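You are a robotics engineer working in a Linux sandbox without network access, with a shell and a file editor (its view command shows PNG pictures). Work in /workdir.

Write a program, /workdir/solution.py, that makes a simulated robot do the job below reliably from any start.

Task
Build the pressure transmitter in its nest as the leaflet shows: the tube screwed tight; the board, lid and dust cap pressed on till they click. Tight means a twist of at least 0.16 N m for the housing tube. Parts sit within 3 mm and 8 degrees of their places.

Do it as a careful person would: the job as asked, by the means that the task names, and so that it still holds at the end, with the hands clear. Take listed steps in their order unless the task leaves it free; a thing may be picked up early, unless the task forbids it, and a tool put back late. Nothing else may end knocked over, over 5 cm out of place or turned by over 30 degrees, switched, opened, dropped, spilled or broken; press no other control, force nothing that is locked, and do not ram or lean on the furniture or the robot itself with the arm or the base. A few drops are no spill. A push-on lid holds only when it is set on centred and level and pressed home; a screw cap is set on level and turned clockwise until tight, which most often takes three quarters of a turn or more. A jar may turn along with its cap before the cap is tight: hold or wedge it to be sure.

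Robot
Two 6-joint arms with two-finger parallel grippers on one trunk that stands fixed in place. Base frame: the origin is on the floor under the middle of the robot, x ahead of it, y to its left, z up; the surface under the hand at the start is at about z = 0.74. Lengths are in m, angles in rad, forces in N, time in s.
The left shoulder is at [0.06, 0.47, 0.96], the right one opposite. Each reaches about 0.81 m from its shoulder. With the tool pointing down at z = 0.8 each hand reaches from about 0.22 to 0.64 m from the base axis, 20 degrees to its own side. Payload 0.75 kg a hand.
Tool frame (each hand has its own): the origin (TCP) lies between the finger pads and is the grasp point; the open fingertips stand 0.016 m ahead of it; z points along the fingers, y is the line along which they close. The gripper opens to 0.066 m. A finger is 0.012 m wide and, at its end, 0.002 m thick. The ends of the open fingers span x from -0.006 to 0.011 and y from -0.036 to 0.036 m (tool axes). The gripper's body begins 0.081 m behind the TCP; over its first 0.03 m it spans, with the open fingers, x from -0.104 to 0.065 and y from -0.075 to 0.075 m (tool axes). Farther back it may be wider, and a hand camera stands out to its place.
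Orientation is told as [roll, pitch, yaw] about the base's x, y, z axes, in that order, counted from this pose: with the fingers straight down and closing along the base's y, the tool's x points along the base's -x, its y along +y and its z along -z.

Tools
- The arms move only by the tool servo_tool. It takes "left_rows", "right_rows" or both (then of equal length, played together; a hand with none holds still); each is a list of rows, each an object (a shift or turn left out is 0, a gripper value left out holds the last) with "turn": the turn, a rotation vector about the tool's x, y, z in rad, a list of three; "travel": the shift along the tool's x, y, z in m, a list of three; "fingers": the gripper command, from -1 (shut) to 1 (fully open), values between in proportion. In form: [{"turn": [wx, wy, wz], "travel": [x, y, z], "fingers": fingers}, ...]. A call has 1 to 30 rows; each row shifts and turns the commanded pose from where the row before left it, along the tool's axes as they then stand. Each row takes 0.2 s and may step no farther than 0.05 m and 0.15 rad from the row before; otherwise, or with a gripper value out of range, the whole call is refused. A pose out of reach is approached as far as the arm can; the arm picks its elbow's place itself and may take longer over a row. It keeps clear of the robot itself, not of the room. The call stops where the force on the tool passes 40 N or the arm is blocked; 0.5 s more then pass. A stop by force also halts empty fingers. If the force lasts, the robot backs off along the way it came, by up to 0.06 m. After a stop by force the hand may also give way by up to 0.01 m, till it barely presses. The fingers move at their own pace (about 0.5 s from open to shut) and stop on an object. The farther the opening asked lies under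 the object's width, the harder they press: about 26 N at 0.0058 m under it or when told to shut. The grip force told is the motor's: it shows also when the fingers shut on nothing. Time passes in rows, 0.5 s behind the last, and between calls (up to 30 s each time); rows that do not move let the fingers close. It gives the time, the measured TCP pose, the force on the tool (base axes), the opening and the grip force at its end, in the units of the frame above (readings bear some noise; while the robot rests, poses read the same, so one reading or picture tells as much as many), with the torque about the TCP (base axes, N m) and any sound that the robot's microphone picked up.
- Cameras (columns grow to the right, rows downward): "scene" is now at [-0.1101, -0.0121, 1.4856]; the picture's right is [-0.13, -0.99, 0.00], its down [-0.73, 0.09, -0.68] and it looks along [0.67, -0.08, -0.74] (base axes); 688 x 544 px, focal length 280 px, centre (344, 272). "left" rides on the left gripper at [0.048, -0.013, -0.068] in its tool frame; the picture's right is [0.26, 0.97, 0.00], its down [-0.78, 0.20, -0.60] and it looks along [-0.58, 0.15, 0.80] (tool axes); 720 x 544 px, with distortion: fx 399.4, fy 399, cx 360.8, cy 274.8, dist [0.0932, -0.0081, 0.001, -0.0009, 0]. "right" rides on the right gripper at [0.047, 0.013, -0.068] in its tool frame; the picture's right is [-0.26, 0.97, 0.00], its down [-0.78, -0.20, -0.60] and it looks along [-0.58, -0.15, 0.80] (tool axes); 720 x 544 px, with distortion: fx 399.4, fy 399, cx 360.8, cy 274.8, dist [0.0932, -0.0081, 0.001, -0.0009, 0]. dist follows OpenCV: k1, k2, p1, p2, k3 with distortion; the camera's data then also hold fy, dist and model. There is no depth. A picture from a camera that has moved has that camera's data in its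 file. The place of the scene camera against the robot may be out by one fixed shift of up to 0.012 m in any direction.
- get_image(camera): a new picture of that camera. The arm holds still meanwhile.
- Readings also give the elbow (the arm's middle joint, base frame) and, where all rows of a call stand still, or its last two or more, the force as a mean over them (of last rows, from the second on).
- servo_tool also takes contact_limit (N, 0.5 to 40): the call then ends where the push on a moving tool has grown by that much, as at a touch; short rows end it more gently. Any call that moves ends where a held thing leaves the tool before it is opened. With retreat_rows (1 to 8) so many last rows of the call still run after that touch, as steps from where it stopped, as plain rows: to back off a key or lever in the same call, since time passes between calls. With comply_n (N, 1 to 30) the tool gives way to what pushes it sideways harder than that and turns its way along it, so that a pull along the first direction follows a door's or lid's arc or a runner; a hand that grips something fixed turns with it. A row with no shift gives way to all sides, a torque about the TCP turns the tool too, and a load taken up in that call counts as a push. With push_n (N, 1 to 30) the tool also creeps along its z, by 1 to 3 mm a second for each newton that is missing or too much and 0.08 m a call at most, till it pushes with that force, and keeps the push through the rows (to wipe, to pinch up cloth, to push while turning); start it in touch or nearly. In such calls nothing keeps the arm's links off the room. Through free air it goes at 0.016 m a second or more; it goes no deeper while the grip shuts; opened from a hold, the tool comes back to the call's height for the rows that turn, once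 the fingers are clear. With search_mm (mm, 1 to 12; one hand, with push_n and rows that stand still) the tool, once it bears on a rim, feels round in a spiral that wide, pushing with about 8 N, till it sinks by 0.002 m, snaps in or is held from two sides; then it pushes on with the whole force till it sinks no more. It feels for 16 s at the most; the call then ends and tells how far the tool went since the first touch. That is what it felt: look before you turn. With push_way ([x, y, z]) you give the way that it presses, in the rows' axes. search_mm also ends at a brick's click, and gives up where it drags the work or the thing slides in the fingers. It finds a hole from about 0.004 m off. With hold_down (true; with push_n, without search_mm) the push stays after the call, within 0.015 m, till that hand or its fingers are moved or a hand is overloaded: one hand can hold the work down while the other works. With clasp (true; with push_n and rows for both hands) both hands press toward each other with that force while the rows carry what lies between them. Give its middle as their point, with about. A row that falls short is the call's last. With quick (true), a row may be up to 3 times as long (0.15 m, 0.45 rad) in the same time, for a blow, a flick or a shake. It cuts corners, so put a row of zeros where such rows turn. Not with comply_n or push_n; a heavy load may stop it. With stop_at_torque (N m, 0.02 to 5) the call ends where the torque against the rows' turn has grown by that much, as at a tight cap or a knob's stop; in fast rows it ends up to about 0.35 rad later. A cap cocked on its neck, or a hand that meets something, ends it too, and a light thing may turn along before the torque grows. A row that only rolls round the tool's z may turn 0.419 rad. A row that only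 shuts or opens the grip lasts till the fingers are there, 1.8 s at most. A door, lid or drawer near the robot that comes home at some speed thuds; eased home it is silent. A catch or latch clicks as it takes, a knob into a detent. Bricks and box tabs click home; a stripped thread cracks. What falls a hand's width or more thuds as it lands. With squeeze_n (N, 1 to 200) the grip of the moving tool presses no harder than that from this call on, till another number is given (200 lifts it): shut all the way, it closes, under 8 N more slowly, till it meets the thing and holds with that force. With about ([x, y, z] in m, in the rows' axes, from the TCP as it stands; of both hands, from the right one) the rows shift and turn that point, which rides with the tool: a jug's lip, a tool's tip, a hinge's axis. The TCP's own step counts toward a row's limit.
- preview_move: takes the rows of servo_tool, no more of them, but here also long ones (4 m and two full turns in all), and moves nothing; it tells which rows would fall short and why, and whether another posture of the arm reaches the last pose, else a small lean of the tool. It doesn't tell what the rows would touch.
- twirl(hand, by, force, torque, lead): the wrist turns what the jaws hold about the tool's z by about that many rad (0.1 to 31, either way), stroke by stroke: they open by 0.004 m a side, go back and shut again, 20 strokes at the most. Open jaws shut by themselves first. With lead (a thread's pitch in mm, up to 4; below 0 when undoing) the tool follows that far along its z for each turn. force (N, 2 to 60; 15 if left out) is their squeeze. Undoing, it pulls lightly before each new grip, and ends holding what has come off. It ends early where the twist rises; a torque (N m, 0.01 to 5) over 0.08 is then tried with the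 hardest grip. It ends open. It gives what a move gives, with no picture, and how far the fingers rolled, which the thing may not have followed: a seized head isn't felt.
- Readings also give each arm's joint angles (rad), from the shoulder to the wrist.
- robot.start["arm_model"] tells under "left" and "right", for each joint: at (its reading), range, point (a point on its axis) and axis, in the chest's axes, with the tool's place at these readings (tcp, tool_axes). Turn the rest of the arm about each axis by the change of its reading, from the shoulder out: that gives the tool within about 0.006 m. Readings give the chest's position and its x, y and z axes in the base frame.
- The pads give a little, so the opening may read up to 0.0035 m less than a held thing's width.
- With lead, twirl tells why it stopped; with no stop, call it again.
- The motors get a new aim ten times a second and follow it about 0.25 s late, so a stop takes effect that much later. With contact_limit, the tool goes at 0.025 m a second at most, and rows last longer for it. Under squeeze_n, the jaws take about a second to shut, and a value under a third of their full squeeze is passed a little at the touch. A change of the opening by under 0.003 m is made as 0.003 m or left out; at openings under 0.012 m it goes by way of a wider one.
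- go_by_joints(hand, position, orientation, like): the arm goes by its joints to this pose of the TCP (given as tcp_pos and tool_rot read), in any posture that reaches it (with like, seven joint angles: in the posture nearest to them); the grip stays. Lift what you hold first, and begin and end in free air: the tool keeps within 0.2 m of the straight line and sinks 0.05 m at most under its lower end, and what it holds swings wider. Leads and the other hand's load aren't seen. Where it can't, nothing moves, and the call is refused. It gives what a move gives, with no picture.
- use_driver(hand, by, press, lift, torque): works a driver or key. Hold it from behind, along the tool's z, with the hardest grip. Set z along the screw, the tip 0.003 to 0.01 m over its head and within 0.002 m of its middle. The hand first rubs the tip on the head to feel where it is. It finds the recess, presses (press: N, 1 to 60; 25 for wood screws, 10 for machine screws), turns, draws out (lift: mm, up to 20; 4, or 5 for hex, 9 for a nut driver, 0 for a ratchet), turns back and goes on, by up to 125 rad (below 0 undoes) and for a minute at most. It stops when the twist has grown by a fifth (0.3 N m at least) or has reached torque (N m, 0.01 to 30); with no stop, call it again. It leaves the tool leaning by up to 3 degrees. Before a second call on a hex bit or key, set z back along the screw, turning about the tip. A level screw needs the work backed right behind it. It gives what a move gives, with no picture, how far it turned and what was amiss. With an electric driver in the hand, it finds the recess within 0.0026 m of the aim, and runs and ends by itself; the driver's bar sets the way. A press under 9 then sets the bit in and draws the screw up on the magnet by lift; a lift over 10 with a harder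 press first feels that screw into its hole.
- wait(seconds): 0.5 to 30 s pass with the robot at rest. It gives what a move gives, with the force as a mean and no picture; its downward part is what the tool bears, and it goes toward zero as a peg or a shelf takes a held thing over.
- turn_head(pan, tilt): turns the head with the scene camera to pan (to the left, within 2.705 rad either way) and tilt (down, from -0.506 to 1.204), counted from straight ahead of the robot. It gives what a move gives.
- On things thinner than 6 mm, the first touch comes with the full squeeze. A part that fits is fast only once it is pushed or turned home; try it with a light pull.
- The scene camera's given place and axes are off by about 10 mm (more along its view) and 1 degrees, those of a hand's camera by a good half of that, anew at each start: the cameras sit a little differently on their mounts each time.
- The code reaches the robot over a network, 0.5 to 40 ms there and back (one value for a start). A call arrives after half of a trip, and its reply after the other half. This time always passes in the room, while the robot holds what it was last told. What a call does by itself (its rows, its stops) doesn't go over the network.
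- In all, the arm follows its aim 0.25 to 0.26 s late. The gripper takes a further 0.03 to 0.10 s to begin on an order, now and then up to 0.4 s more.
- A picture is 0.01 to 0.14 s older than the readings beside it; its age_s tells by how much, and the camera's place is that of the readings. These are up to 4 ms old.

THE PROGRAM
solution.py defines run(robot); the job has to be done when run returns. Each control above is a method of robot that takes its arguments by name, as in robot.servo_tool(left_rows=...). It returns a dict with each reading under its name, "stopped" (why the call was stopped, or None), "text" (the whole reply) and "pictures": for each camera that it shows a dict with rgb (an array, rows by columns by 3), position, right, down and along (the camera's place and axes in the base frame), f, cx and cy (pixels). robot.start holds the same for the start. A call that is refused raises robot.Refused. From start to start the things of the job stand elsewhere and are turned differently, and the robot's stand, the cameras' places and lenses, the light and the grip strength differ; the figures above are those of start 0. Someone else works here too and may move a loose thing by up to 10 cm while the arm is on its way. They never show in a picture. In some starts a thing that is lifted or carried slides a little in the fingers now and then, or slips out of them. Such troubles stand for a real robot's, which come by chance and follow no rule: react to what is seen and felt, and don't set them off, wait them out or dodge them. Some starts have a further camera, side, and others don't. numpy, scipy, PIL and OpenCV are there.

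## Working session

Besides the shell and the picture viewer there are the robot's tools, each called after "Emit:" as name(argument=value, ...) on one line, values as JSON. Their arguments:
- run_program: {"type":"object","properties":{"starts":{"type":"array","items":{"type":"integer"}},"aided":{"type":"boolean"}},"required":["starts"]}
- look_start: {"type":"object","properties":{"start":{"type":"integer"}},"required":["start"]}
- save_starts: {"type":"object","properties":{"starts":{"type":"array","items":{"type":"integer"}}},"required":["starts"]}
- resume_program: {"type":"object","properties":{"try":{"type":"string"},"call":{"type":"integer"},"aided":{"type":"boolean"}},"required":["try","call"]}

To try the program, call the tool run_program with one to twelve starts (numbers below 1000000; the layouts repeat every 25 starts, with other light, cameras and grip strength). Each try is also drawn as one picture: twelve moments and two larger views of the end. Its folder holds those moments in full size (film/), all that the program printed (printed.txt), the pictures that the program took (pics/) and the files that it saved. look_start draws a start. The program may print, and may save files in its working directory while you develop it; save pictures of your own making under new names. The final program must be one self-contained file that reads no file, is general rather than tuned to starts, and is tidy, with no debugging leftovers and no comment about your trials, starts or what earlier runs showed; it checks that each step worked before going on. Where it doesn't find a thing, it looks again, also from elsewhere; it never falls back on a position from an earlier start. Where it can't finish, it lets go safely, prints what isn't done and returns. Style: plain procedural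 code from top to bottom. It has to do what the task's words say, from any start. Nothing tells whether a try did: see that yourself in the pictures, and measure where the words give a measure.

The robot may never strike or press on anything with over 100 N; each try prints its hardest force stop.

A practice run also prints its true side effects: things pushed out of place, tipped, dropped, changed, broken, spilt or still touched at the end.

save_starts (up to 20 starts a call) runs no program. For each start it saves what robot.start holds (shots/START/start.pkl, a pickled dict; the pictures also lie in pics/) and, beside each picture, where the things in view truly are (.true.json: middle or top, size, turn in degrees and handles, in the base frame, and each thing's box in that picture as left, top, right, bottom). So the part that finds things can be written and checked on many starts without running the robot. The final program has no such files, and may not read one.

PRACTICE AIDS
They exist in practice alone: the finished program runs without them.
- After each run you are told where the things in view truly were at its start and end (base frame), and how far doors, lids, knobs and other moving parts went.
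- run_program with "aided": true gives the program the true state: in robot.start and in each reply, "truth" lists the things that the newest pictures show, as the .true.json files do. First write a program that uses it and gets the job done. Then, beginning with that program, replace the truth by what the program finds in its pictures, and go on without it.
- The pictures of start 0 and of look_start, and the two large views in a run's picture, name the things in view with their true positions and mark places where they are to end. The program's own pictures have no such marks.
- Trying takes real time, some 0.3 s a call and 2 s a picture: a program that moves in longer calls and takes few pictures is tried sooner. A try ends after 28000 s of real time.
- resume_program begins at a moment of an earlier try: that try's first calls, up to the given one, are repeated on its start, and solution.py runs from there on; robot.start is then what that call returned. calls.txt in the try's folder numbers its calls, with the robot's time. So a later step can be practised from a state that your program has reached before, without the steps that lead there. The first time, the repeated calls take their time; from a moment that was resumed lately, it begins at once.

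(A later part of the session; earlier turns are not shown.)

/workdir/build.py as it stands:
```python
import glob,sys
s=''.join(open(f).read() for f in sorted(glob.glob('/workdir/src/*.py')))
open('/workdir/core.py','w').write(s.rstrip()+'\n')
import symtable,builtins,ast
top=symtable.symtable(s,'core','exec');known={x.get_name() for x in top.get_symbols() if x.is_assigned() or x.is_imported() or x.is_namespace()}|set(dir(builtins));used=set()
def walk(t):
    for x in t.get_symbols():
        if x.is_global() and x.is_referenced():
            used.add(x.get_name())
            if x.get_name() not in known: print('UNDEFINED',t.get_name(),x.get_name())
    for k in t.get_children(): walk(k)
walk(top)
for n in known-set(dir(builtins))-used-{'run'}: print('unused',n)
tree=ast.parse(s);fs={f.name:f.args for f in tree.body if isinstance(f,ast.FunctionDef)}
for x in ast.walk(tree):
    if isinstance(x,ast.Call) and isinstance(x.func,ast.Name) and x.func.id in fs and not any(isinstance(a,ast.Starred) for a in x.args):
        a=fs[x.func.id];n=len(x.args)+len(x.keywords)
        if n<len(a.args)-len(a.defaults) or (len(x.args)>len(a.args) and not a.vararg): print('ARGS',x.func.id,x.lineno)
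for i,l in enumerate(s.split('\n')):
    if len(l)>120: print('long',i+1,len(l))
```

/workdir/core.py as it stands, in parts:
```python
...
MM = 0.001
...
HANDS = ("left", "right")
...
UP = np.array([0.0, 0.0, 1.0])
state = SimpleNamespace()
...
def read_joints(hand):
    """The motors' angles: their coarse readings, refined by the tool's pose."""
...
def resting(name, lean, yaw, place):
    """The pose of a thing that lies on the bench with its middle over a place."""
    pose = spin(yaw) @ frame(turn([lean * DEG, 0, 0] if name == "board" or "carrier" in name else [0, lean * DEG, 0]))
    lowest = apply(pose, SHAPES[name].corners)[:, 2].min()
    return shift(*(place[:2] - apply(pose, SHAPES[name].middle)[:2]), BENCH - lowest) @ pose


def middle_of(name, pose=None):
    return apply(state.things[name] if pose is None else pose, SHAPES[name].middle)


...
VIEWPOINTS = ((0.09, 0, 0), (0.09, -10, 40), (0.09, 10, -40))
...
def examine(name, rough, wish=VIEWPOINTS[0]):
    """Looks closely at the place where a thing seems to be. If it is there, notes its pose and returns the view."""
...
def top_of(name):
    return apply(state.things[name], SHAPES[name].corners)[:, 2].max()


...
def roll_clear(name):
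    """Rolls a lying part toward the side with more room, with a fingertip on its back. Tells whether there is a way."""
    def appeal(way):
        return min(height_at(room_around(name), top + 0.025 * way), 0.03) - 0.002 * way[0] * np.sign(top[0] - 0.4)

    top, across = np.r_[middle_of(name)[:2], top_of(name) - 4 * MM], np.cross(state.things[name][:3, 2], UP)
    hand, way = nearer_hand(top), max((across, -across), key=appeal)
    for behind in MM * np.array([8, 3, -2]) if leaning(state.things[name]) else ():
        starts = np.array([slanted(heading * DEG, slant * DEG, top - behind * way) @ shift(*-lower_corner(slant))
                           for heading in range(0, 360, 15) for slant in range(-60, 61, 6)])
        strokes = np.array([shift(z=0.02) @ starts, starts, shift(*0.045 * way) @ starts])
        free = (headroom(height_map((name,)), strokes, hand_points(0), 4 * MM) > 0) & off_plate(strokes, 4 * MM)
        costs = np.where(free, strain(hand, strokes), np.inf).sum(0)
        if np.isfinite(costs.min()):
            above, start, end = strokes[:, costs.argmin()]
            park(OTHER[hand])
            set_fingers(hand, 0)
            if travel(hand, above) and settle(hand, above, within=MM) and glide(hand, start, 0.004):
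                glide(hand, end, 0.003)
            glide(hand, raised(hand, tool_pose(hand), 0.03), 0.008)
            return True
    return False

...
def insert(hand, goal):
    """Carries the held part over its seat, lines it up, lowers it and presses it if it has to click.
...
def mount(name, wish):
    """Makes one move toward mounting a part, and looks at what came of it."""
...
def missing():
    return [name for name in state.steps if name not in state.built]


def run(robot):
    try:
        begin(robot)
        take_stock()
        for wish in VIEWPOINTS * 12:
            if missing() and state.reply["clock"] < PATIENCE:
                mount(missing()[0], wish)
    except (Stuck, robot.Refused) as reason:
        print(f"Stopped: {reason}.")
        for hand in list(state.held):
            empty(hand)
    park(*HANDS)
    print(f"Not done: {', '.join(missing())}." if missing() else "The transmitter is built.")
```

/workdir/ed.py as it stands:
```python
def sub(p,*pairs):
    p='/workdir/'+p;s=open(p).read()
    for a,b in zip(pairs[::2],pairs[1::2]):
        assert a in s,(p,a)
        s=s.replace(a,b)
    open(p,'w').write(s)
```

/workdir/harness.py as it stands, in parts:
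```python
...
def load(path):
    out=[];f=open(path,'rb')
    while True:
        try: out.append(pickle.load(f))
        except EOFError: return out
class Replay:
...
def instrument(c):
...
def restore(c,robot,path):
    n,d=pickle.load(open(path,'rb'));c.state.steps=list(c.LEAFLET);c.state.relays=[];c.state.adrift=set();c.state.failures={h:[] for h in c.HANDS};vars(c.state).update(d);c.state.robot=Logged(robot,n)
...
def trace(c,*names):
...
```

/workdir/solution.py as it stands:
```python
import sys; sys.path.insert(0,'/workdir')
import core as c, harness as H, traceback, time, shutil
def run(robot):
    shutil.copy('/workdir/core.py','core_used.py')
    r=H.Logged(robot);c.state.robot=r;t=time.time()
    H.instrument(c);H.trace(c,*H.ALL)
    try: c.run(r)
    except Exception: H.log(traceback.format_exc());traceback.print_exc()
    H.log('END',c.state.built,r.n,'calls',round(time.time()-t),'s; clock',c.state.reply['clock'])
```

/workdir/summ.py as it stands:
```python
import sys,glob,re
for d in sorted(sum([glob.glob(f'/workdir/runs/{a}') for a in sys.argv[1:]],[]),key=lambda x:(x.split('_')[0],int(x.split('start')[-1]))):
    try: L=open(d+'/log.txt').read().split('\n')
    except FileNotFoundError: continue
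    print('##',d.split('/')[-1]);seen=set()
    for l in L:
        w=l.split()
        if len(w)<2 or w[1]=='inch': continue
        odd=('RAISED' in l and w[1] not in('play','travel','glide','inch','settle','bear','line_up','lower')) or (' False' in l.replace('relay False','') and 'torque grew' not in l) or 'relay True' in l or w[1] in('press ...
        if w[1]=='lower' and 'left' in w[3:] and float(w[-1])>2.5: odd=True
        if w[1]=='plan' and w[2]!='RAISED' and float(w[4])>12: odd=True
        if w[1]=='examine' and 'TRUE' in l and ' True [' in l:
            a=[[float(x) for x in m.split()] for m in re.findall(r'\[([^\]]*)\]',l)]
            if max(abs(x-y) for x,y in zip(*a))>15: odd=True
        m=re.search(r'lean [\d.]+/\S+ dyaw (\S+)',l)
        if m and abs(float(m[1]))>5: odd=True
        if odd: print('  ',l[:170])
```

View /workdir/v/a.png

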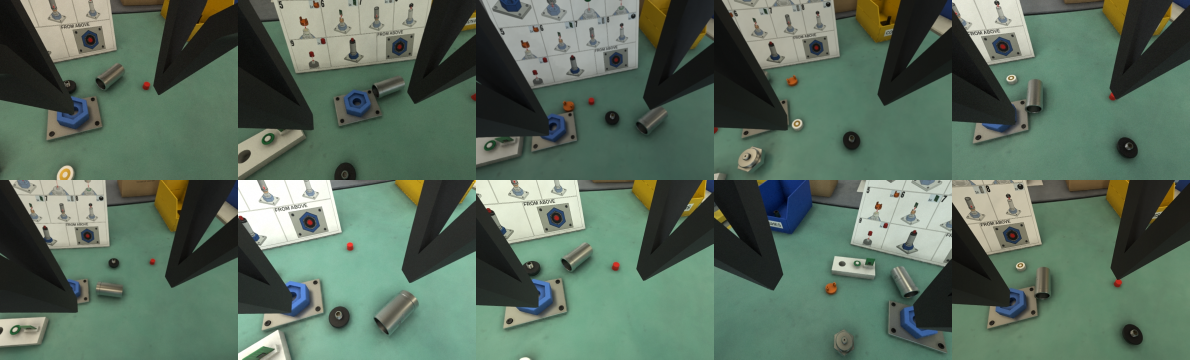

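Emit:
run_program(starts=[179,5019,5026,5061,5096,5032,5065,5021,5064,5099,5009,5075])

```text
start 179: the program ran to its end; ended at 1252 s after 883 calls; force stops 0; side effects: none; picture: runs/087_start179/film.png
truly, at the start (base frame, m): pressure port middle [0.465, 0.311, 0.766], turned 5.0 degrees; sealing gasket middle [0.556, 0.26, 0.772], turned -84.0 degrees; measuring cell middle [0.65, 0.239, 0.747], turned 136.0 degrees; board carrier middle [0.558, 0.391, 0.752], turned -36.0 degrees; circuit board middle [0.559, 0.225, 0.781], turned -84.0 degrees; housing tube middle [0.474, 0.115, 0.761], turned -97.0 degrees; connector lid middle [0.375, -0.188, 0.754], turned 160.0 degrees; dust cap middle [0.607, -0.261, 0.748], turned -76.0 degrees; parts holder middle [0.555, 0.269, 0.757], turned -84.0 degrees
truly, at the end (base frame, m): pressure port middle [0.55, 0.05, 0.777], turned -151.0 degrees; housing tube middle [0.55, 0.05, 0.825], turned 98.0 degrees; connector lid middle [0.55, 0.05, 0.873], turned -92.0 degrees; dust cap middle [0.55, 0.05, 0.883], turned 1.0 degrees; parts holder middle [0.556, 0.269, 0.757], turned -84.0 degrees
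The transmitter is built.

start 5019: the program ran to its end; ended at 1299 s after 828 calls; force stops 0; side effects: none; picture: runs/087_start5019/film.png
truly, at the start (base frame, m): pressure port middle [0.316, 0.06, 0.766], turned -44.0 degrees; sealing gasket middle [0.462, -0.007, 0.772], turned -68.0 degrees; measuring cell middle [0.605, 0.105, 0.747], turned 4.0 degrees; board carrier middle [0.566, 0.015, 0.752], turned 113.0 degrees; circuit board middle [0.475, -0.04, 0.781], turned -68.0 degrees; housing tube middle [0.531, -0.298, 0.76], turned 5.0 degrees; connector lid middle [0.362, -0.141, 0.754], turned 60.0 degrees; dust cap middle [0.45, -0.513, 0.748], turned -92.0 degrees; parts holder middle [0.458, 0.002, 0.757], turned -68.0 degrees; transmitter leaflet middle [0.739, -0.265, 0.873], turned -95.0 degrees
truly, at the end (base frame, m): pressure port middle [0.5, -0.2, 0.777], turned -32.0 degrees; housing tube middle [0.5, -0.2, 0.825], turned 122.0 degrees; connector lid middle [0.5, -0.2, 0.873], turned 45.0 degrees; dust cap middle [0.5, -0.2, 0.883], turned -71.0 degrees
The transmitter is built.

start 5026: the program ran to its end; ended at 1052 s after 715 calls; force stops 0; side effects: none; picture: runs/087_start5026/film.png
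truly, at the start (base frame, m): pressure port middle [0.543, 0.083, 0.766], turned -62.0 degrees; sealing gasket middle [0.438, 0.134, 0.772], turned -91.0 degrees; measuring cell middle [0.451, 0.256, 0.747], turned -76.0 degrees; board carrier middle [0.513, -0.044, 0.752], turned 55.0 degrees; circuit board middle [0.438, 0.099, 0.781], turned -91.0 degrees; housing tube middle [0.414, -0.259, 0.761], turned -66.0 degrees; connector lid middle [0.445, -0.16, 0.754], turned 113.0 degrees; dust cap middle [0.515, -0.115, 0.748], turned 138.0 degrees; parts holder middle [0.438, 0.144, 0.757], turned -91.0 degrees; transmitter leaflet middle [0.712, -0.106, 0.873], turned -88.0 degrees
truly, at the end (base frame, m): pressure port middle [0.45, 0.0, 0.777], turned -152.0 degrees; housing tube middle [0.45, 0.0, 0.825], turned -76.0 degrees; connector lid middle [0.45, 0.0, 0.873], turned 114.0 degrees; dust cap middle [0.45, 0.0, 0.883], turned 147.0 degrees; parts holder middle [0.438, 0.144, 0.757], turned -91.0 degrees
The transmitter is built.

start 5061: the program ran to its end; ended at 983 s after 640 calls; force stops 0; side effects: none; picture: runs/087_start5061/film.png
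truly, at the start (base frame, m): pressure port middle [0.565, 0.261, 0.766], turned 16.0 degrees; sealing gasket middle [0.351, 0.114, 0.772], turned -72.0 degrees; measuring cell middle [0.442, 0.204, 0.747], turned 30.0 degrees; board carrier middle [0.529, 0.105, 0.752], turned 68.0 degrees; circuit board middle [0.362, 0.081, 0.781], turned -72.0 degrees; housing tube middle [0.368, -0.139, 0.761], turned 114.0 degrees; connector lid middle [0.39, -0.033, 0.754], turned -28.0 degrees; dust cap middle [0.578, -0.101, 0.748], turned 148.0 degrees; parts holder middle [0.348, 0.124, 0.757], turned -72.0 degrees; transmitter leaflet middle [0.733, 0.125, 0.873], turned -86.0 degrees
truly, at the end (base frame, m): pressure port middle [0.45, 0.05, 0.777], turned 28.0 degrees; housing tube middle [0.45, 0.05, 0.825], turned 79.0 degrees; connector lid middle [0.45, 0.05, 0.873], turned -41.0 degrees; dust cap middle [0.45, 0.05, 0.883], turned 157.0 degrees; parts holder middle [0.348, 0.124, 0.757], turned -72.0 degrees
The transmitter is built.

start 5096: the program ran to its end; ended at 1090 s after 726 calls; force stops 0; side effects: none; picture: runs/087_start5096/film.png
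truly, at the start (base frame, m): pressure port middle [0.321, 0.218, 0.766], turned -114.0 degrees; sealing gasket middle [0.517, 0.221, 0.772], turned -57.0 degrees; measuring cell middle [0.571, -0.019, 0.747], turned 156.0 degrees; board carrier middle [0.518, 0.082, 0.752], turned 136.0 degrees; circuit board middle [0.536, 0.191, 0.781], turned -57.0 degrees; housing tube middle [0.489, -0.079, 0.761], turned -8.0 degrees; connector lid middle [0.32, -0.253, 0.754], turned -174.0 degrees; dust cap middle [0.446, -0.285, 0.748], turned 28.0 degrees; parts holder middle [0.511, 0.229, 0.757], turned -57.0 degrees; transmitter leaflet middle [0.739, 0.124, 0.873], turned -86.0 degrees
truly, at the end (base frame, m): pressure port middle [0.45, 0.0, 0.777], turned -151.0 degrees; housing tube middle [0.45, 0.0, 0.825], turned 52.0 degrees; connector lid middle [0.45, 0.0, 0.873], turned 142.0 degrees; dust cap middle [0.45, 0.0, 0.883], turned 42.0 degrees; parts holder middle [0.511, 0.229, 0.757], turned -57.0 degrees
The transmitter is built.

start 5032: the program ran to its end; ended at 1901 s after 796 calls; force stops 0; side effects: none; picture: runs/087_start5032/film.png
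truly, at the start (base frame, m): pressure port middle [0.615, 0.15, 0.766], turned -97.0 degrees; sealing gasket middle [0.428, 0.161, 0.772], turned -119.0 degrees; measuring cell middle [0.416, 0.324, 0.747], turned -4.0 degrees; board carrier middle [0.52, 0.343, 0.752], turned -170.0 degrees; circuit board middle [0.411, 0.13, 0.781], turned -119.0 degrees; housing tube middle [0.601, -0.031, 0.761], turned 73.0 degrees; connector lid middle [0.515, -0.127, 0.754], turned -12.0 degrees; dust cap middle [0.31, -0.178, 0.748], turned 73.0 degrees; parts holder middle [0.433, 0.17, 0.757], turned -119.0 degrees
truly, at the end (base frame, m): pressure port middle [0.5, 0.0, 0.777], turned -150.0 degrees; measuring cell middle [0.416, 0.324, 0.747], turned -4.0 degrees; board carrier middle [0.52, 0.343, 0.752], turned -170.0 degrees; circuit board middle [0.411, 0.13, 0.781], turned -119.0 degrees; housing tube middle [0.601, -0.031, 0.761], turned 73.0 degrees; connector lid middle [0.515, -0.127, 0.754], turned -12.0 degrees; dust cap middle [0.31, -0.178, 0.748], turned 73.0 degrees; parts holder middle [0.433, 0.17, 0.757], turned -119.0 degrees
Not done: gasket, cell, carrier, board, tube, lid, cap.

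start 5065: the program ran to its end; ended at 989 s after 675 calls; force stops 0; side effects: none; picture: runs/087_start5065/film.png
truly, at the start (base frame, m): pressure port middle [0.489, 0.321, 0.766], turned 135.0 degrees; sealing gasket middle [0.366, 0.199, 0.772], turned -88.0 degrees; measuring cell middle [0.518, 0.108, 0.747], turned -119.0 degrees; board carrier middle [0.515, -0.118, 0.752], turned 88.0 degrees; circuit board middle [0.367, 0.164, 0.781], turned -88.0 degrees; housing tube middle [0.411, -0.291, 0.761], turned 136.0 degrees; connector lid middle [0.494, 0.183, 0.754], turned 149.0 degrees; dust cap middle [0.431, -0.18, 0.748], turned -2.0 degrees; parts holder middle [0.366, 0.209, 0.757], turned -88.0 degrees; transmitter leaflet middle [0.747, -0.053, 0.873], turned -84.0 degrees
truly, at the end (base frame, m): pressure port middle [0.45, 0.0, 0.777], turned 89.0 degrees; housing tube middle [0.45, 0.0, 0.825], turned -70.0 degrees; connector lid middle [0.45, 0.0, 0.873], turned 134.0 degrees; dust cap middle [0.45, 0.0, 0.883], turned 0.0 degrees; parts holder middle [0.366, 0.209, 0.757], turned -88.0 degrees
The transmitter is built.

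start 5021: the program ran to its end; ended at 1087 s after 720 calls; force stops 0; side effects: none; picture: runs/087_start5021/film.png
truly, at the start (base frame, m): pressure port middle [0.321, 0.218, 0.766], turned -114.0 degrees; sealing gasket middle [0.516, 0.221, 0.772], turned -57.0 degrees; measuring cell middle [0.571, -0.019, 0.747], turned 156.0 degrees; board carrier middle [0.518, 0.082, 0.752], turned 136.0 degrees; circuit board middle [0.535, 0.192, 0.781], turned -57.0 degrees; housing tube middle [0.489, -0.079, 0.761], turned -8.0 degrees; connector lid middle [0.32, -0.253, 0.754], turned -174.0 degrees; dust cap middle [0.447, -0.285, 0.748], turned 28.0 degrees; parts holder middle [0.511, 0.229, 0.757], turned -57.0 degrees
truly, at the end (base frame, m): pressure port middle [0.45, 0.0, 0.777], turned -152.0 degrees; housing tube middle [0.45, 0.0, 0.825], turned -59.0 degrees; connector lid middle [0.45, 0.0, 0.873], turned 142.0 degrees; dust cap middle [0.45, 0.0, 0.883], turned 38.0 degrees; parts holder middle [0.511, 0.23, 0.757], turned -57.0 degrees
The transmitter is built.

start 5064: the program ran to its end; ended at 1696 s after 1013 calls; force stops 0; side effects: none; picture: runs/087_start5064/film.png
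truly, at the start (base frame, m): pressure port middle [0.397, 0.067, 0.766], turned -92.0 degrees; sealing gasket middle [0.372, 0.184, 0.772], turned -99.0 degrees; measuring cell middle [0.452, -0.026, 0.747], turned -76.0 degrees; board carrier middle [0.611, -0.026, 0.752], turned 113.0 degrees; circuit board middle [0.367, 0.149, 0.781], turned -99.0 degrees; housing tube middle [0.621, 0.072, 0.761], turned -22.0 degrees; connector lid middle [0.374, -0.143, 0.754], turned -95.0 degrees; dust cap middle [0.506, 0.178, 0.748], turned -68.0 degrees; parts holder middle [0.374, 0.194, 0.757], turned -99.0 degrees
truly, at the end (base frame, m): pressure port middle [0.5, 0.05, 0.777], turned -32.0 degrees; housing tube middle [0.5, 0.05, 0.825], turned 123.0 degrees; connector lid middle [0.5, 0.05, 0.873], turned -80.0 degrees; dust cap middle [0.5, 0.05, 0.883], turned -89.0 degrees; parts holder middle [0.375, 0.193, 0.757], turned -99.0 degrees
The transmitter is built.

start 5099: the program ran to its end; ended at 1021 s after 655 calls; force stops 0; side effects: none; picture: runs/087_start5099/film.png
truly, at the start (base frame, m): pressure port middle [0.338, 0.02, 0.766], turned 70.0 degrees; sealing gasket middle [0.413, 0.233, 0.772], turned -116.0 degrees; measuring cell middle [0.425, 0.025, 0.747], turned 106.0 degrees; board carrier middle [0.547, 0.095, 0.752], turned 176.0 degrees; circuit board middle [0.397, 0.201, 0.781], turned -116.0 degrees; housing tube middle [0.59, -0.232, 0.761], turned 90.0 degrees; connector lid middle [0.27, -0.152, 0.754], turned -37.0 degrees; dust cap middle [0.362, -0.077, 0.748], turned 152.0 degrees; parts holder middle [0.417, 0.241, 0.757], turned -116.0 degrees
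truly, at the end (base frame, m): pressure port middle [0.45, 0.1, 0.777], turned 89.0 degrees; housing tube middle [0.45, 0.1, 0.825], turned -141.0 degrees; connector lid middle [0.45, 0.1, 0.873], turned 9.0 degrees; dust cap middle [0.45, 0.1, 0.883], turned 176.0 degrees; parts holder middle [0.418, 0.241, 0.757], turned -116.0 degrees
The transmitter is built.

start 5009: the program ran to its end; ended at 1079 s after 689 calls; force stops 0; side effects: none; picture: runs/087_start5009/film.png
truly, at the start (base frame, m): pressure port middle [0.336, 0.283, 0.766], turned -59.0 degrees; sealing gasket middle [0.568, 0.359, 0.772], turned -61.0 degrees; measuring cell middle [0.603, 0.215, 0.747], turned 21.0 degrees; board carrier middle [0.459, 0.285, 0.752], turned 70.0 degrees; circuit board middle [0.584, 0.328, 0.781], turned -61.0 degrees; housing tube middle [0.492, 0.098, 0.761], turned 76.0 degrees; connector lid middle [0.487, -0.058, 0.754], turned 129.0 degrees; dust cap middle [0.449, -0.116, 0.748], turned 134.0 degrees; parts holder middle [0.563, 0.368, 0.757], turned -61.0 degrees
truly, at the end (base frame, m): pressure port middle [0.5, 0.2, 0.777], turned -32.0 degrees; housing tube middle [0.5, 0.2, 0.825], turned 62.0 degrees; connector lid middle [0.5, 0.2, 0.873], turned 144.0 degrees; dust cap middle [0.5, 0.2, 0.883], turned 178.0 degrees; parts holder middle [0.564, 0.368, 0.757], turned -61.0 degrees
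The transmitter is built.

start 5075: the program ran to its end; ended at 1023 s after 697 calls; force stops 0; side effects: none; picture: runs/087_start5075/film.png
truly, at the start (base frame, m): pressure port middle [0.354, 0.103, 0.766], turned 108.0 degrees; sealing gasket middle [0.497, 0.217, 0.772], turned -84.0 degrees; measuring cell middle [0.35, 0.226, 0.747], turned -161.0 degrees; board carrier middle [0.388, -0.038, 0.752], turned 143.0 degrees; circuit board middle [0.501, 0.182, 0.781], turned -84.0 degrees; housing tube middle [0.398, -0.266, 0.761], turned 33.0 degrees; connector lid middle [0.479, -0.174, 0.754], turned -147.0 degrees; dust cap middle [0.555, -0.16, 0.748], turned -34.0 degrees; parts holder middle [0.496, 0.227, 0.757], turned -84.0 degrees; transmitter leaflet middle [0.748, -0.083, 0.873], turned -85.0 degrees
truly, at the end (base frame, m): pressure port middle [0.45, 0.0, 0.777], turned 89.0 degrees; housing tube middle [0.45, 0.0, 0.825], turned -76.0 degrees; connector lid middle [0.45, 0.0, 0.873], turned -131.0 degrees; dust cap middle [0.45, 0.0, 0.883], turned -27.0 degrees; parts holder middle [0.496, 0.227, 0.757], turned -84.0 degrees
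The transmitter is built.
```

```bash
cd /workdir; grep -v -E '^[0-9]+ (inch|settle|bear|scan)' runs/087_start5032/log.txt | cut -c1-170 | sed -n '1,2p;18,42p'; python3 summ.py '087_start5064' | cut -c1-150 | head -40
```

```text
48 examine   holder True [439.43 168.18 755.61] lean 0 
50 examine   carrier True [524.46 342.05 752.54] lean 0 
94 plan   port NO GRIP
95 set_fingers left True -> 0.0 25.0N
101 roll_clear  True 
104 examine   port True [633.77 214.18 759.3 ] lean 90 
109 examine   port True [633.3  213.84 759.33] lean 90 
109 plan   port NO GRIP
110 set_fingers left True -> 0.0 25.8N
117 roll_clear  True 
120 examine   port True [632.18 213.92 760.09] lean 90 
125 examine   port True [632.28 213.93 759.96] lean 90 
125 plan   port NO GRIP
126 set_fingers left True -> 0.0 25.9N
137 roll_clear  True 
140 examine   port True [631.69 214.08 759.63] lean 90 
145 examine   port True [631.69 214.12 759.77] lean 90 
145 plan   port NO GRIP
146 set_fingers left True -> 0.0 25.2N
156 roll_clear  True 
159 examine   port True [631.38 214.38 759.21] lean 90 
164 examine   port True [630.33 214.23 760.2 ] lean 90 
164 plan   port NO GRIP
165 set_fingers left True -> 0.0 26.1N
171 roll_clear  True 
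174 examine   port True [629.87 214.05 759.94] lean 90 
179 examine   port True [629.93 214.25 759.68] lean 90 
## 087_start5064
   65 plan   tube cost 22.41 left relay True q [-0.66  1.14  0.85  0.41  0.48  2.56] [-0.92  0.6   2.03  0.45  1.16  0.33] w40 skew 0.00
   109 plan   port cost 16.82 left relay True q [-1.02  0.57  1.84  0.28  0.54 -0.84] [-1.06  0.74  1.64  0.29  1.33  0.35] w47 skew 0.00
   146 fasten  False port
   149 plan   port cost 8.23 left relay True q [-0.78  0.38  2.26 -0.72  0.35  1.46] [-0.94  0.86  1.43  0.07  1.59  0.08] w47 skew 0.00
   185 fasten  False port
   203 pick left RAISED Lost() w0.0
   209 examine   port False 
   214 find   port True [336.21 216.38 758.55] lean 90 
   214 fasten  False port
   217 plan   tube cost 11.79 left relay True q [-0.62  0.29  2.39 -0.01  0.46  0.96] [-1.01  0.95  1.03  0.01  1.15 -0.49] w40 skew 0.00
   235 pick left RAISED Lost() w0.0
   244 plan   tube cost 11.72 left relay True q [-0.5   0.28  2.42 -0.27  0.4  -1.82] [-0.54  0.33  2.29 -0.    0.63 -0.02] w40 skew 0.00Traceback (most recent call last):
  File "/workdir/summ.py", line 11, in <module>
    if w[1]=='plan' and w[2]!='RAISED' and float(w[4])>12: odd=True
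                                           ~~~~~^^^^^^
ValueError: could not convert string to float: 'GRIP'
```

```bash
cd /workdir && sed -i "s/w\[2\]!='RAISED' and float(w\[4\])>12/w[2]!='RAISED' and (w[4]=='GRIP' or float(w[4])>12)/" summ.py; grep -v -E '^[0-9]+ (inch|settle|bear|scan)' runs/087_start5032/log.txt | cut -c1-170 | sed -n '7,17p'; echo ...; grep -E 'examine   port|plan   port cost' runs/087_start5032/log.txt | cut -c1-150| awk 'NR%8==0 || /plan/'; sed -n '/^109 plan/,/^117 roll/p' runs/087_start5032/log.txt | cut -c1-150; echo; python3 summ.py '087_start5064' | cut -c1-110 | tail -n +13 | grep -v fasten; ls runs/087_start5032/pics | grep png | sed -n '38,50p' | tr '\n' ' '
```

```text
63 examine   tube True [607.89 -33.2  758.94] lean 90 
65 examine   lid True [ 519.28 -129.2   753.6 ] lean 0 
67 examine   cap True [ 313.05 -180.15  747.73] lean 0 
67 take_stock   
== checkpoint stock after call 67
72 examine   port True [633.6  213.77 760.16] lean 90 
72 plan   port NO GRIP
73 set_fingers left True -> 0.0 23.7N
86 roll_clear  True 
89 examine   port True [633.5  213.89 759.59] lean 90 
94 examine   port True [632.88 214.01 760.24] lean 90 
...
120 examine   port True [632.18 213.92 760.09] lean 90 
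189 examine   port True [628.84 214.17 759.81] lean 90 
307 examine   port True [621.42 214.02 759.49] lean 90 
432 examine   port True [616.94 214.01 758.94] lean 90 
435 plan   port cost 56.60 left relay True q [-0.16  1.18  0.85 -1.03  1.2   1.89] [-1.11  0.81  1.68  0.76  1.37 -2.6 ] w47 skew 0.35
479 plan   port cost 17.78 left relay True q [-0.38  0.75  1.75 -0.76  1.24  2.57] [-0.95  0.82  1.51  0.41  1.46  0.44] w47 skew 0.00
520 plan   port cost 7.43 left relay False q [-0.79  0.68  1.59  0.11  1.28  0.2 ] [-0.78  0.97  0.97 -0.15  0.8  -2.79] w41 skew 0.00
553 plan   port cost 14.28 left relay True q [-0.75  0.74  1.58 -0.49  1.17  2.41] [-0.68  0.76  1.52 -0.08  1.38 -0.12] w47 skew 0.00
588 plan   port cost 8.10 left relay False q [-0.7   0.68  1.59 -0.06  1.29 -0.11] [-0.86  0.98  0.95  0.19  0.82  2.7 ] w47 skew 0.00
615 plan   port cost 10.03 left relay False q [-0.7   0.68  1.59 -0.05  1.29 -0.11] [-0.71  1.1   0.7  -0.36  1.08 -2.15] w47 skew 0.00
109 plan   port NO GRIP
110 set_fingers left True -> 0.0 25.8N
112 inch left True [ 2.  -1.4  1.6 -8.1 -7.6  2.4] z798.4 push 0 F[-12.2, 6.2, 1.0] w0.0
113 inch left True [-0.6 -0.8  0.1 -4.2  5.9  0.3] z799.9 push 0 F[8.0, -4.4, -1.0] w0.0
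114 bear left True (0,) z[644.57 213.42 798.76] F[10.9, -6.4, -2.3] twist 0.04 w0.0
114 settle left True 3 calls [ 0.1 -0.9  1.2 -4.6  4.9  1. ]
117 roll_clear  True 

   244 plan   tube cost 11.72 left relay True q [-0.5   0.28  2.42 -0.27  0.4  -1.82] [-0.54  0.33  2.29 -0.  
   280 plan   port NO GRIP
   292 plan   port NO GRIP
   305 plan   port NO GRIP
   317 plan   port NO GRIP
   330 plan   port cost 20.79 left relay True q [-0.71  0.39  2.17 -0.23  0.39  0.62] [-0.71  0.31  2.34 -0.68
   368 plan   port cost 10.83 left relay True q [-0.98  0.51  1.99  0.32  0.89 -2.51] [-0.91  0.8   1.56  0.09
   576 plan   carrier cost 16.31 right relay False q [ 0.67  1.13  0.94 -0.02  0.24  0.02] [ 1.    1.    0.96 
   END ['port', 'gasket', 'cell', 'carrier', 'board', 'tube', 'lid', 'cap'] 1013 calls 1952 s; clock 1696.4
114_left.png 126_left.png 130_scene.png 132_left.png 145_left.png 148_scene.png 150_left.png 167_left.png 170_scene.png 172_left.png 188_left.png 191_scene.png 193_left.png 
```

```bash
cd /workdir && sed -n 3,6p runs/087_start5032/log.txt | cut -c1-120; sed -n '/^435 plan/,$p' runs/087_start5032/log.txt | grep -v -E '^[0-9]+ (inch|settle|bear|scan|resight|fasten|lower)' | cut -c1-110 | head -50; python3 - <<'E'
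import cv2,numpy as np,glob
def near(run,n,kind): return min(glob.glob(f'runs/{run}/pics/*_{kind}.png'),key=lambda f:abs(int(f.split('/')[-1].split('_')[0])-n))
a=cv2.imread('runs/087_start5032/pics/132_left.png')[::-1,::-1]
b=cv2.resize(cv2.imread('runs/087_start5032/pics/130_scene.png')[130:311,200:400],(600,544))
cv2.imwrite('v/a.png',cv2.resize(np.hstack([a,b]),None,fx=.8,fy=.8))
E
```

```text
52 examine   cell True [422.12 323.39 746.14] lean 0 
54 examine   port False [612.   147.   763.85] lean 143 
59 examine   port True [634.42 214.03 759.41] lean 90 
59 find   port True [634.42 214.03 759.41] lean 90 
435 plan   port cost 56.60 left relay True q [-0.16  1.18  0.85 -1.03  1.2   1.89] [-1.11  0.81  1.68  0.76  1
454 set_fingers left True -> 47.4 32.6N
455 pick left  
472 set_down left  
476 examine   port True [341.04 217.42 758.55] lean 90 
479 plan   port cost 17.78 left relay True q [-0.38  0.75  1.75 -0.76  1.24  2.57] [-0.95  0.82  1.51  0.41  1
500 set_fingers left True -> 46.5 33.4N
501 pick left  
514 set_down left  
517 examine   port True [340.52 219.52 763.74] lean 0 
520 plan   port cost 7.43 left relay False q [-0.79  0.68  1.59  0.11  1.28  0.2 ] [-0.78  0.97  0.97 -0.15  0
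537 set_fingers left True -> 40.7 33.5N
538 pick left  
539 play left RAISED Lost() w0.0
539 travel left RAISED Lost() w0.0
539 insert left RAISED Lost() w0.0
541 empty left  
545 examine   port False 
550 examine   port True [301.47 126.7  759.1 ] lean 61 
550 find   port True [301.47 126.7  759.1 ] lean 61 
553 plan   port cost 14.28 left relay True q [-0.75  0.74  1.58 -0.49  1.17  2.41] [-0.68  0.76  1.52 -0.08  1
570 set_fingers left True -> 46.5 32.6N
571 pick left  
582 set_down left  
585 examine   port True [339.32 219.76 763.86] lean 0 
588 plan   port cost 8.10 left relay False q [-0.7   0.68  1.59 -0.06  1.29 -0.11] [-0.86  0.98  0.95  0.19  0
604 set_fingers left True -> 46.7 33.3N
605 pick left  
606 play left RAISED Lost() w0.0
606 travel left RAISED Lost() w0.0
606 insert left RAISED Lost() w0.0
608 empty left  
612 examine   port True [337.56 219.3  763.67] lean 0 
615 plan   port cost 10.03 left relay False q [-0.7   0.68  1.59 -0.05  1.29 -0.11] [-0.71  1.1   0.7  -0.36  
635 set_fingers left True -> 46.7 33.1N
636 pick left  
638 watch left True 
640 gauge left True rel [ 0.7  1.7 34.8  9.3  3.9  5. ] intool [ 3.94  0.36 16.35] axis [ 393.    8. -919.] su
654 gauge left True rel [-0.2 -0.2 29.1  1.7 -0.8 -1. ] intool [ 3.83  0.4  16.27] axis [ 394.    7. -919.] su
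654 line_up left True 
672 insert left  
677 inspect  True port rel [ 0.1  0.3 -0.3  3.1 -2.8  0.5] sup 0.76 
677 note_built   port
== checkpoint port after call 677
682 plan   gasket cost 5.16 left relay False q [-0.59  0.56  1.8  -0.55  0.52  1.16] [-0.82  0.97  0.89  0.02 
700 set_fingers left True -> 20.9 4.8N
701 pick left  
702 play left RAISED Lost() w0.0
702 travel left RAISED Lost() w0.0
702 insert left RAISED Lost() w0.0
```

View /workdir/v/a.png

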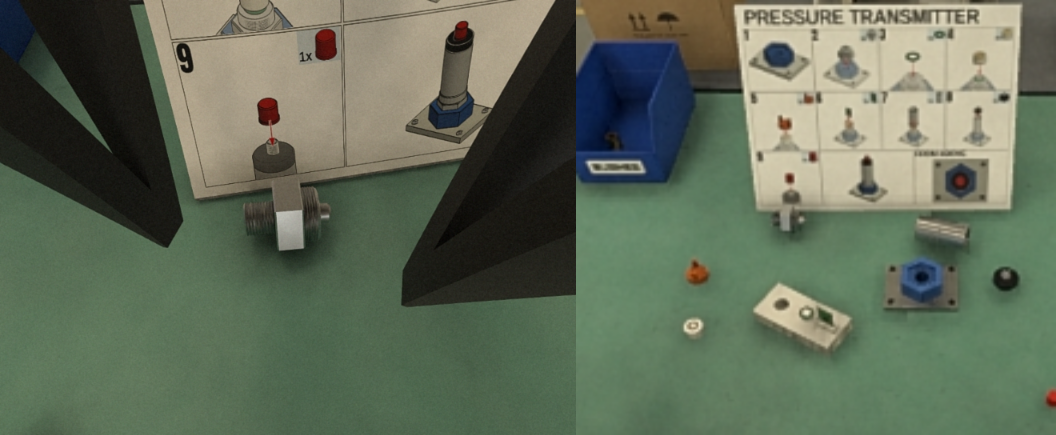

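```bash
cd /workdir && sed -n '/^214 find/,/^330 plan/p' runs/087_start5064/log.txt | grep -E 'examine|NO GRIP' | cut -c1-100; python3 - <<'E'
from ed import sub
sub('src/80_handle.py',
'''    """Rolls a lying part toward the side with more room, with a fingertip on its back. Tells whether there is a way."""
''','''    """Rolls a lying part toward the side with more room, with a fingertip on its back. Tells whether there is a way.

    The fingertip follows the six-sided port farther down, to tip it over its edge.
    """
''',
'''    top, across = np.r_[middle_of(name)[:2], top_of(name) - 4 * MM], np.cross(state.things[name][:3, 2], UP)
''','''    top = np.r_[middle_of(name)[:2], top_of(name) - (10 if name == "port" else 4) * MM]
    across = np.cross(state.things[name][:3, 2], UP)
''')
sub('src/90_run.py','VIEWPOINTS * 12','VIEWPOINTS * 30')
E
python3 build.py; cat > exp4.py <<'E'
import sys; sys.path.insert(0,'/workdir')
import core as c, harness as H, numpy as np, pickle, traceback
from core import *
def run(robot):
    H.restore(c,robot,'/workdir/runs/087_start5032/ck_stock.pkl');H.instrument(c);H.trace(c,*H.ALL)
    try:
        for wish in VIEWPOINTS*4:
            if missing()[0]=='port': c.mount(missing()[0],wish)
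    except Exception: H.log(traceback.format_exc())
    H.log('END',state.built)
E
cp exp4.py solution.py
```

```text
241 examine   tube True [294.63 308.16 759.48] lean 91 
277 examine   tube True [291.59 328.7  759.66] lean 91 
280 plan   port NO GRIP
289 examine   port True [336.84 218.04 758.47] lean 90 
292 plan   port NO GRIP
302 examine   port True [334.38 216.64 758.45] lean 90 
305 plan   port NO GRIP
314 examine   port True [333.36 215.72 758.61] lean 90 
317 plan   port NO GRIP
327 examine   port True [330.87 214.65 758.95] lean 90 
```

Emit:
resume_program(try="087_start5032", call=67)

```text
start 5032: the program ran to its end; ended at 471 s after 178 calls; force stops 0; side effects: none; picture: runs/088_start5032/film.png
truly, at the start (base frame, m): pressure port middle [0.615, 0.15, 0.766], turned -97.0 degrees; sealing gasket middle [0.428, 0.161, 0.772], turned -119.0 degrees; measuring cell middle [0.416, 0.324, 0.747], turned -4.0 degrees; board carrier middle [0.52, 0.343, 0.752], turned -170.0 degrees; circuit board middle [0.411, 0.13, 0.781], turned -119.0 degrees; housing tube middle [0.601, -0.031, 0.761], turned 73.0 degrees; connector lid middle [0.515, -0.127, 0.754], turned -12.0 degrees; dust cap middle [0.31, -0.178, 0.748], turned 73.0 degrees; parts holder middle [0.433, 0.17, 0.757], turned -119.0 degrees
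truly, at the end (base frame, m): pressure port middle [0.5, 0.0, 0.777], turned 150.0 degrees; measuring cell middle [0.416, 0.324, 0.747], turned -4.0 degrees; board carrier middle [0.52, 0.343, 0.752], turned -170.0 degrees; circuit board middle [0.411, 0.13, 0.781], turned -119.0 degrees; housing tube middle [0.601, -0.031, 0.761], turned 73.0 degrees; connector lid middle [0.515, -0.127, 0.754], turned -12.0 degrees; dust cap middle [0.31, -0.178, 0.748], turned 73.0 degrees; parts holder middle [0.433, 0.17, 0.757], turned -119.0 degrees; transmitter leaflet middle [0.765, 0.068, 0.873], turned -88.0 degrees
```

```bash
cd /workdir && cp fallback_080.py solution.py; grep -v -E '^[0-9]+ (inch|settle|bear|scan|resight|fasten|lower|gauge|set_|pick)' runs/088_start5032/log.txt | cut -c1-130 | head -40
```

```text
72 examine   port True [633.92 213.95 759.39] lean 90 
72 plan   port NO GRIP
80 roll_clear  True 
83 examine   port True [605.82 214.9  759.43] lean 90 
86 plan   port cost 41.40 left relay True q [-0.22  1.13  0.86 -0.8   1.17  1.77] [-0.75  0.95  1.23 -0.89  0.99  1.87] w47 skew 0
128 examine   port True [379.77  -0.37 758.95] lean 90 
131 plan   port cost 22.00 right relay True q [ 1.07  0.75  1.75 -2.08  0.33  2.38] [ 0.88  0.97  1.19 -0.44  1.59 -0.56] w47 skew
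168 examine   port True [ 401.76 -198.77  764.15] lean 0 
171 plan   port cost 7.24 right relay False q [ 0.74  0.85  1.26 -0.13  1.44 -0.28] [0.77 0.96 0.99 0.16 0.8  2.78] w41 skew 0.00
205 watch right True 
219 line_up right True 
240 insert right  
245 inspect  True port rel [ 0.2 -0.5 -0.4 -0.2 -4.2 -0.8] sup 0.77 
245 note_built   port
== checkpoint port after call 245
END ['port']
```

```bash
cd /workdir && cat > t63.py <<'E'
import core_082 as c,harness as H,pickle
r=H.Replay('runs/087_start5064/replies.pkl');m=c.mount
def mount(*a):
    if r.i>=277:
        d={k:v for k,v in vars(c.state).items() if k!='robot'};pickle.dump((r.i,d),open('v/ck5064.pkl','wb'));print('at',r.i);raise SystemExit
    m(*a)
c.mount=mount;c.run(r)
E
python3 t63.py; sed 's#runs/087_start5032/ck_stock.pkl#v/ck5064.pkl#; s/VIEWPOINTS\*4/VIEWPOINTS/' exp4.py > solution.py
```

```text
replay differs at 104: servo_tool vs get_image
```

Emit:
resume_program(try="087_start5064", call=277)

```text
start 5064: the program crashed; ended at 517 s after 0 calls; force stops 0; side effects: none; picture: runs/089_start5064/film.png
truly, at the start (base frame, m): pressure port middle [0.397, 0.067, 0.766], turned -92.0 degrees; sealing gasket middle [0.372, 0.184, 0.772], turned -99.0 degrees; measuring cell middle [0.452, -0.026, 0.747], turned -76.0 degrees; board carrier middle [0.611, -0.026, 0.752], turned 113.0 degrees; circuit board middle [0.367, 0.149, 0.781], turned -99.0 degrees; housing tube middle [0.621, 0.072, 0.761], turned -22.0 degrees; connector lid middle [0.374, -0.143, 0.754], turned -95.0 degrees; dust cap middle [0.506, 0.178, 0.748], turned -68.0 degrees; parts holder middle [0.374, 0.194, 0.757], turned -99.0 degrees
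truly, at the end (base frame, m): pressure port middle [0.324, 0.215, 0.761], turned 29.0 degrees; sealing gasket middle [0.373, 0.184, 0.772], turned -99.0 degrees; measuring cell middle [0.452, -0.026, 0.747], turned -76.0 degrees; board carrier middle [0.611, -0.026, 0.752], turned 113.0 degrees; circuit board middle [0.367, 0.149, 0.781], turned -99.0 degrees; housing tube middle [0.28, 0.328, 0.761], turned -119.0 degrees; connector lid middle [0.374, -0.143, 0.754], turned -95.0 degrees; dust cap middle [0.506, 0.178, 0.748], turned -68.0 degrees; parts holder middle [0.375, 0.193, 0.757], turned -99.0 degrees
Traceback (most recent call last):
  File "solution.py", line 5, in run
    H.restore(c,robot,'/workdir/v/ck5064.pkl');H.instrument(c);H.trace(c,*H.ALL)
    ~~~~~~~~~^^^^^^^^^^^^^^^^^^^^^^^^^^^^^^^^^
  File "/workdir/harness.py", line 77, in restore
    n,d=pickle.load(open(path,'rb'));c.state.steps=list(c.LEAFLET);c.state.relays=[];c.state.adrift=set();c.state.failures={h:[] for h in c.HANDS};vars(c.state).update(d);c.state.robot=Logged(robot,n)
                    ~~~~^^^^^^^^^^^
FileNotFoundError: [Errno 2] No such file or directory: '/workdir/v/ck5064.pkl'
```

```bash
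cd /workdir && cp core.py solution.py; grep -v -E '^[0-9]+ (inch|settle|bear|scan|resight|fasten|lower|gauge|set_|pick)' runs/089_start5064/log.txt | cut -c1-130 | head -20; python3 - <<'E'
import harness as H,numpy as np
L=H.load('/workdir/runs/089_start5064/replies.pkl')
print([r['left_wrist_force'][2] for n,k,r in L[:22] if n=='servo_tool'])
E
```

```text
grep: runs/089_start5064/log.txt: No such file or directory
Traceback (most recent call last):
  File "<stdin>", line 2, in <module>
  File "/workdir/harness.py", line 25, in load
    out=[];f=open(path,'rb')
             ~~~~^^^^^^^^^^^
FileNotFoundError: [Errno 2] No such file or directory: '/workdir/runs/089_start5064/replies.pkl'
```

```bash
cd /workdir && cat > solution.py <<'E'
import sys; sys.path.insert(0,'/workdir')
import core as c, harness as H, numpy as np, pickle, traceback
from core import *
def run(robot):
    H.restore(c,robot,'/workdir/runs/087_start5064/ck_stock.pkl');state.reply=robot.start;H.instrument(c);H.trace(c,*H.ALL)
    try:
        for h in HANDS:
            state.aim[h]=read_joints(h);state.adrift.add(h)
        state.relays=['tube','port','port','tube']
        c.examine('port',resting('port',90,0,np.array([.336,.216,0])));c.examine('tube',resting('tube',90,0,np.array([.292,.329,0])))
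        for wish in VIEWPOINTS:
            if missing()[0]=='port': c.mount(missing()[0],wish)
    except Exception: H.log(traceback.format_exc())
    H.log('END',state.built)
E
```

```text
(no output)
```

Emit:
resume_program(try="087_start5064", call=277)

```text
start 5064: the program ran to its end; ended at 714 s after 93 calls; force stops 0; side effects: none; picture: runs/090_start5064/film.png
truly, at the start (base frame, m): pressure port middle [0.397, 0.067, 0.766], turned -92.0 degrees; sealing gasket middle [0.372, 0.184, 0.772], turned -99.0 degrees; measuring cell middle [0.452, -0.026, 0.747], turned -76.0 degrees; board carrier middle [0.611, -0.026, 0.752], turned 113.0 degrees; circuit board middle [0.367, 0.149, 0.781], turned -99.0 degrees; housing tube middle [0.621, 0.072, 0.761], turned -22.0 degrees; connector lid middle [0.374, -0.143, 0.754], turned -95.0 degrees; dust cap middle [0.506, 0.178, 0.748], turned -68.0 degrees; parts holder middle [0.374, 0.194, 0.757], turned -99.0 degrees
truly, at the end (base frame, m): pressure port middle [0.356, -0.003, 0.766], turned 119.0 degrees; sealing gasket middle [0.373, 0.183, 0.772], turned -99.0 degrees; measuring cell middle [0.452, -0.026, 0.747], turned -76.0 degrees; board carrier middle [0.611, -0.026, 0.752], turned 113.0 degrees; circuit board middle [0.368, 0.149, 0.781], turned -99.0 degrees; housing tube middle [0.28, 0.328, 0.761], turned -119.0 degrees; connector lid middle [0.374, -0.143, 0.754], turned -95.0 degrees; dust cap middle [0.506, 0.178, 0.748], turned -68.0 degrees; parts holder middle [0.375, 0.193, 0.757], turned -99.0 degrees
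```

```bash
cd /workdir && cp core.py solution.py; grep -v -E '^[0-9]+ (inch|settle|bear|scan|resight|fasten|lower|gauge|set_|pick)' runs/090_start5064/log.txt | cut -c1-130 | head -20
```

```text
65 examine   port True [336.35 216.17 758.67] lean 90 
67 examine   tube True [292.75 327.97 758.49] lean 91 
70 plan   port NO GRIP
76 roll_clear  True 
79 examine   port True [325.63 206.97 758.6 ] lean 90 
82 plan   port cost 16.86 left relay True q [-0.78  0.41  2.17  0.02  0.35 -0.05] [-0.71  0.34  2.34 -0.71  0.35 -1.62] w47 skew 0
119 examine   port True [281.65 216.82 759.19] lean 61 
122 plan   port cost 6.13 left relay True q [-1.04  0.72  1.71  0.32  1.3   0.35] [-0.98  0.75  1.48 -0.06  0.49  0.12] w47 skew 0
155 examine   port True [370.11  -1.21 764.53] lean 0 
END []
```

```bash
cd /workdir && python3 build.py && cp core.py solution.py && cp core.py fallback_091.py && md5sum solution.py
```

```text
3ffc7b7edb138efdaab56e759213a139  solution.py
```

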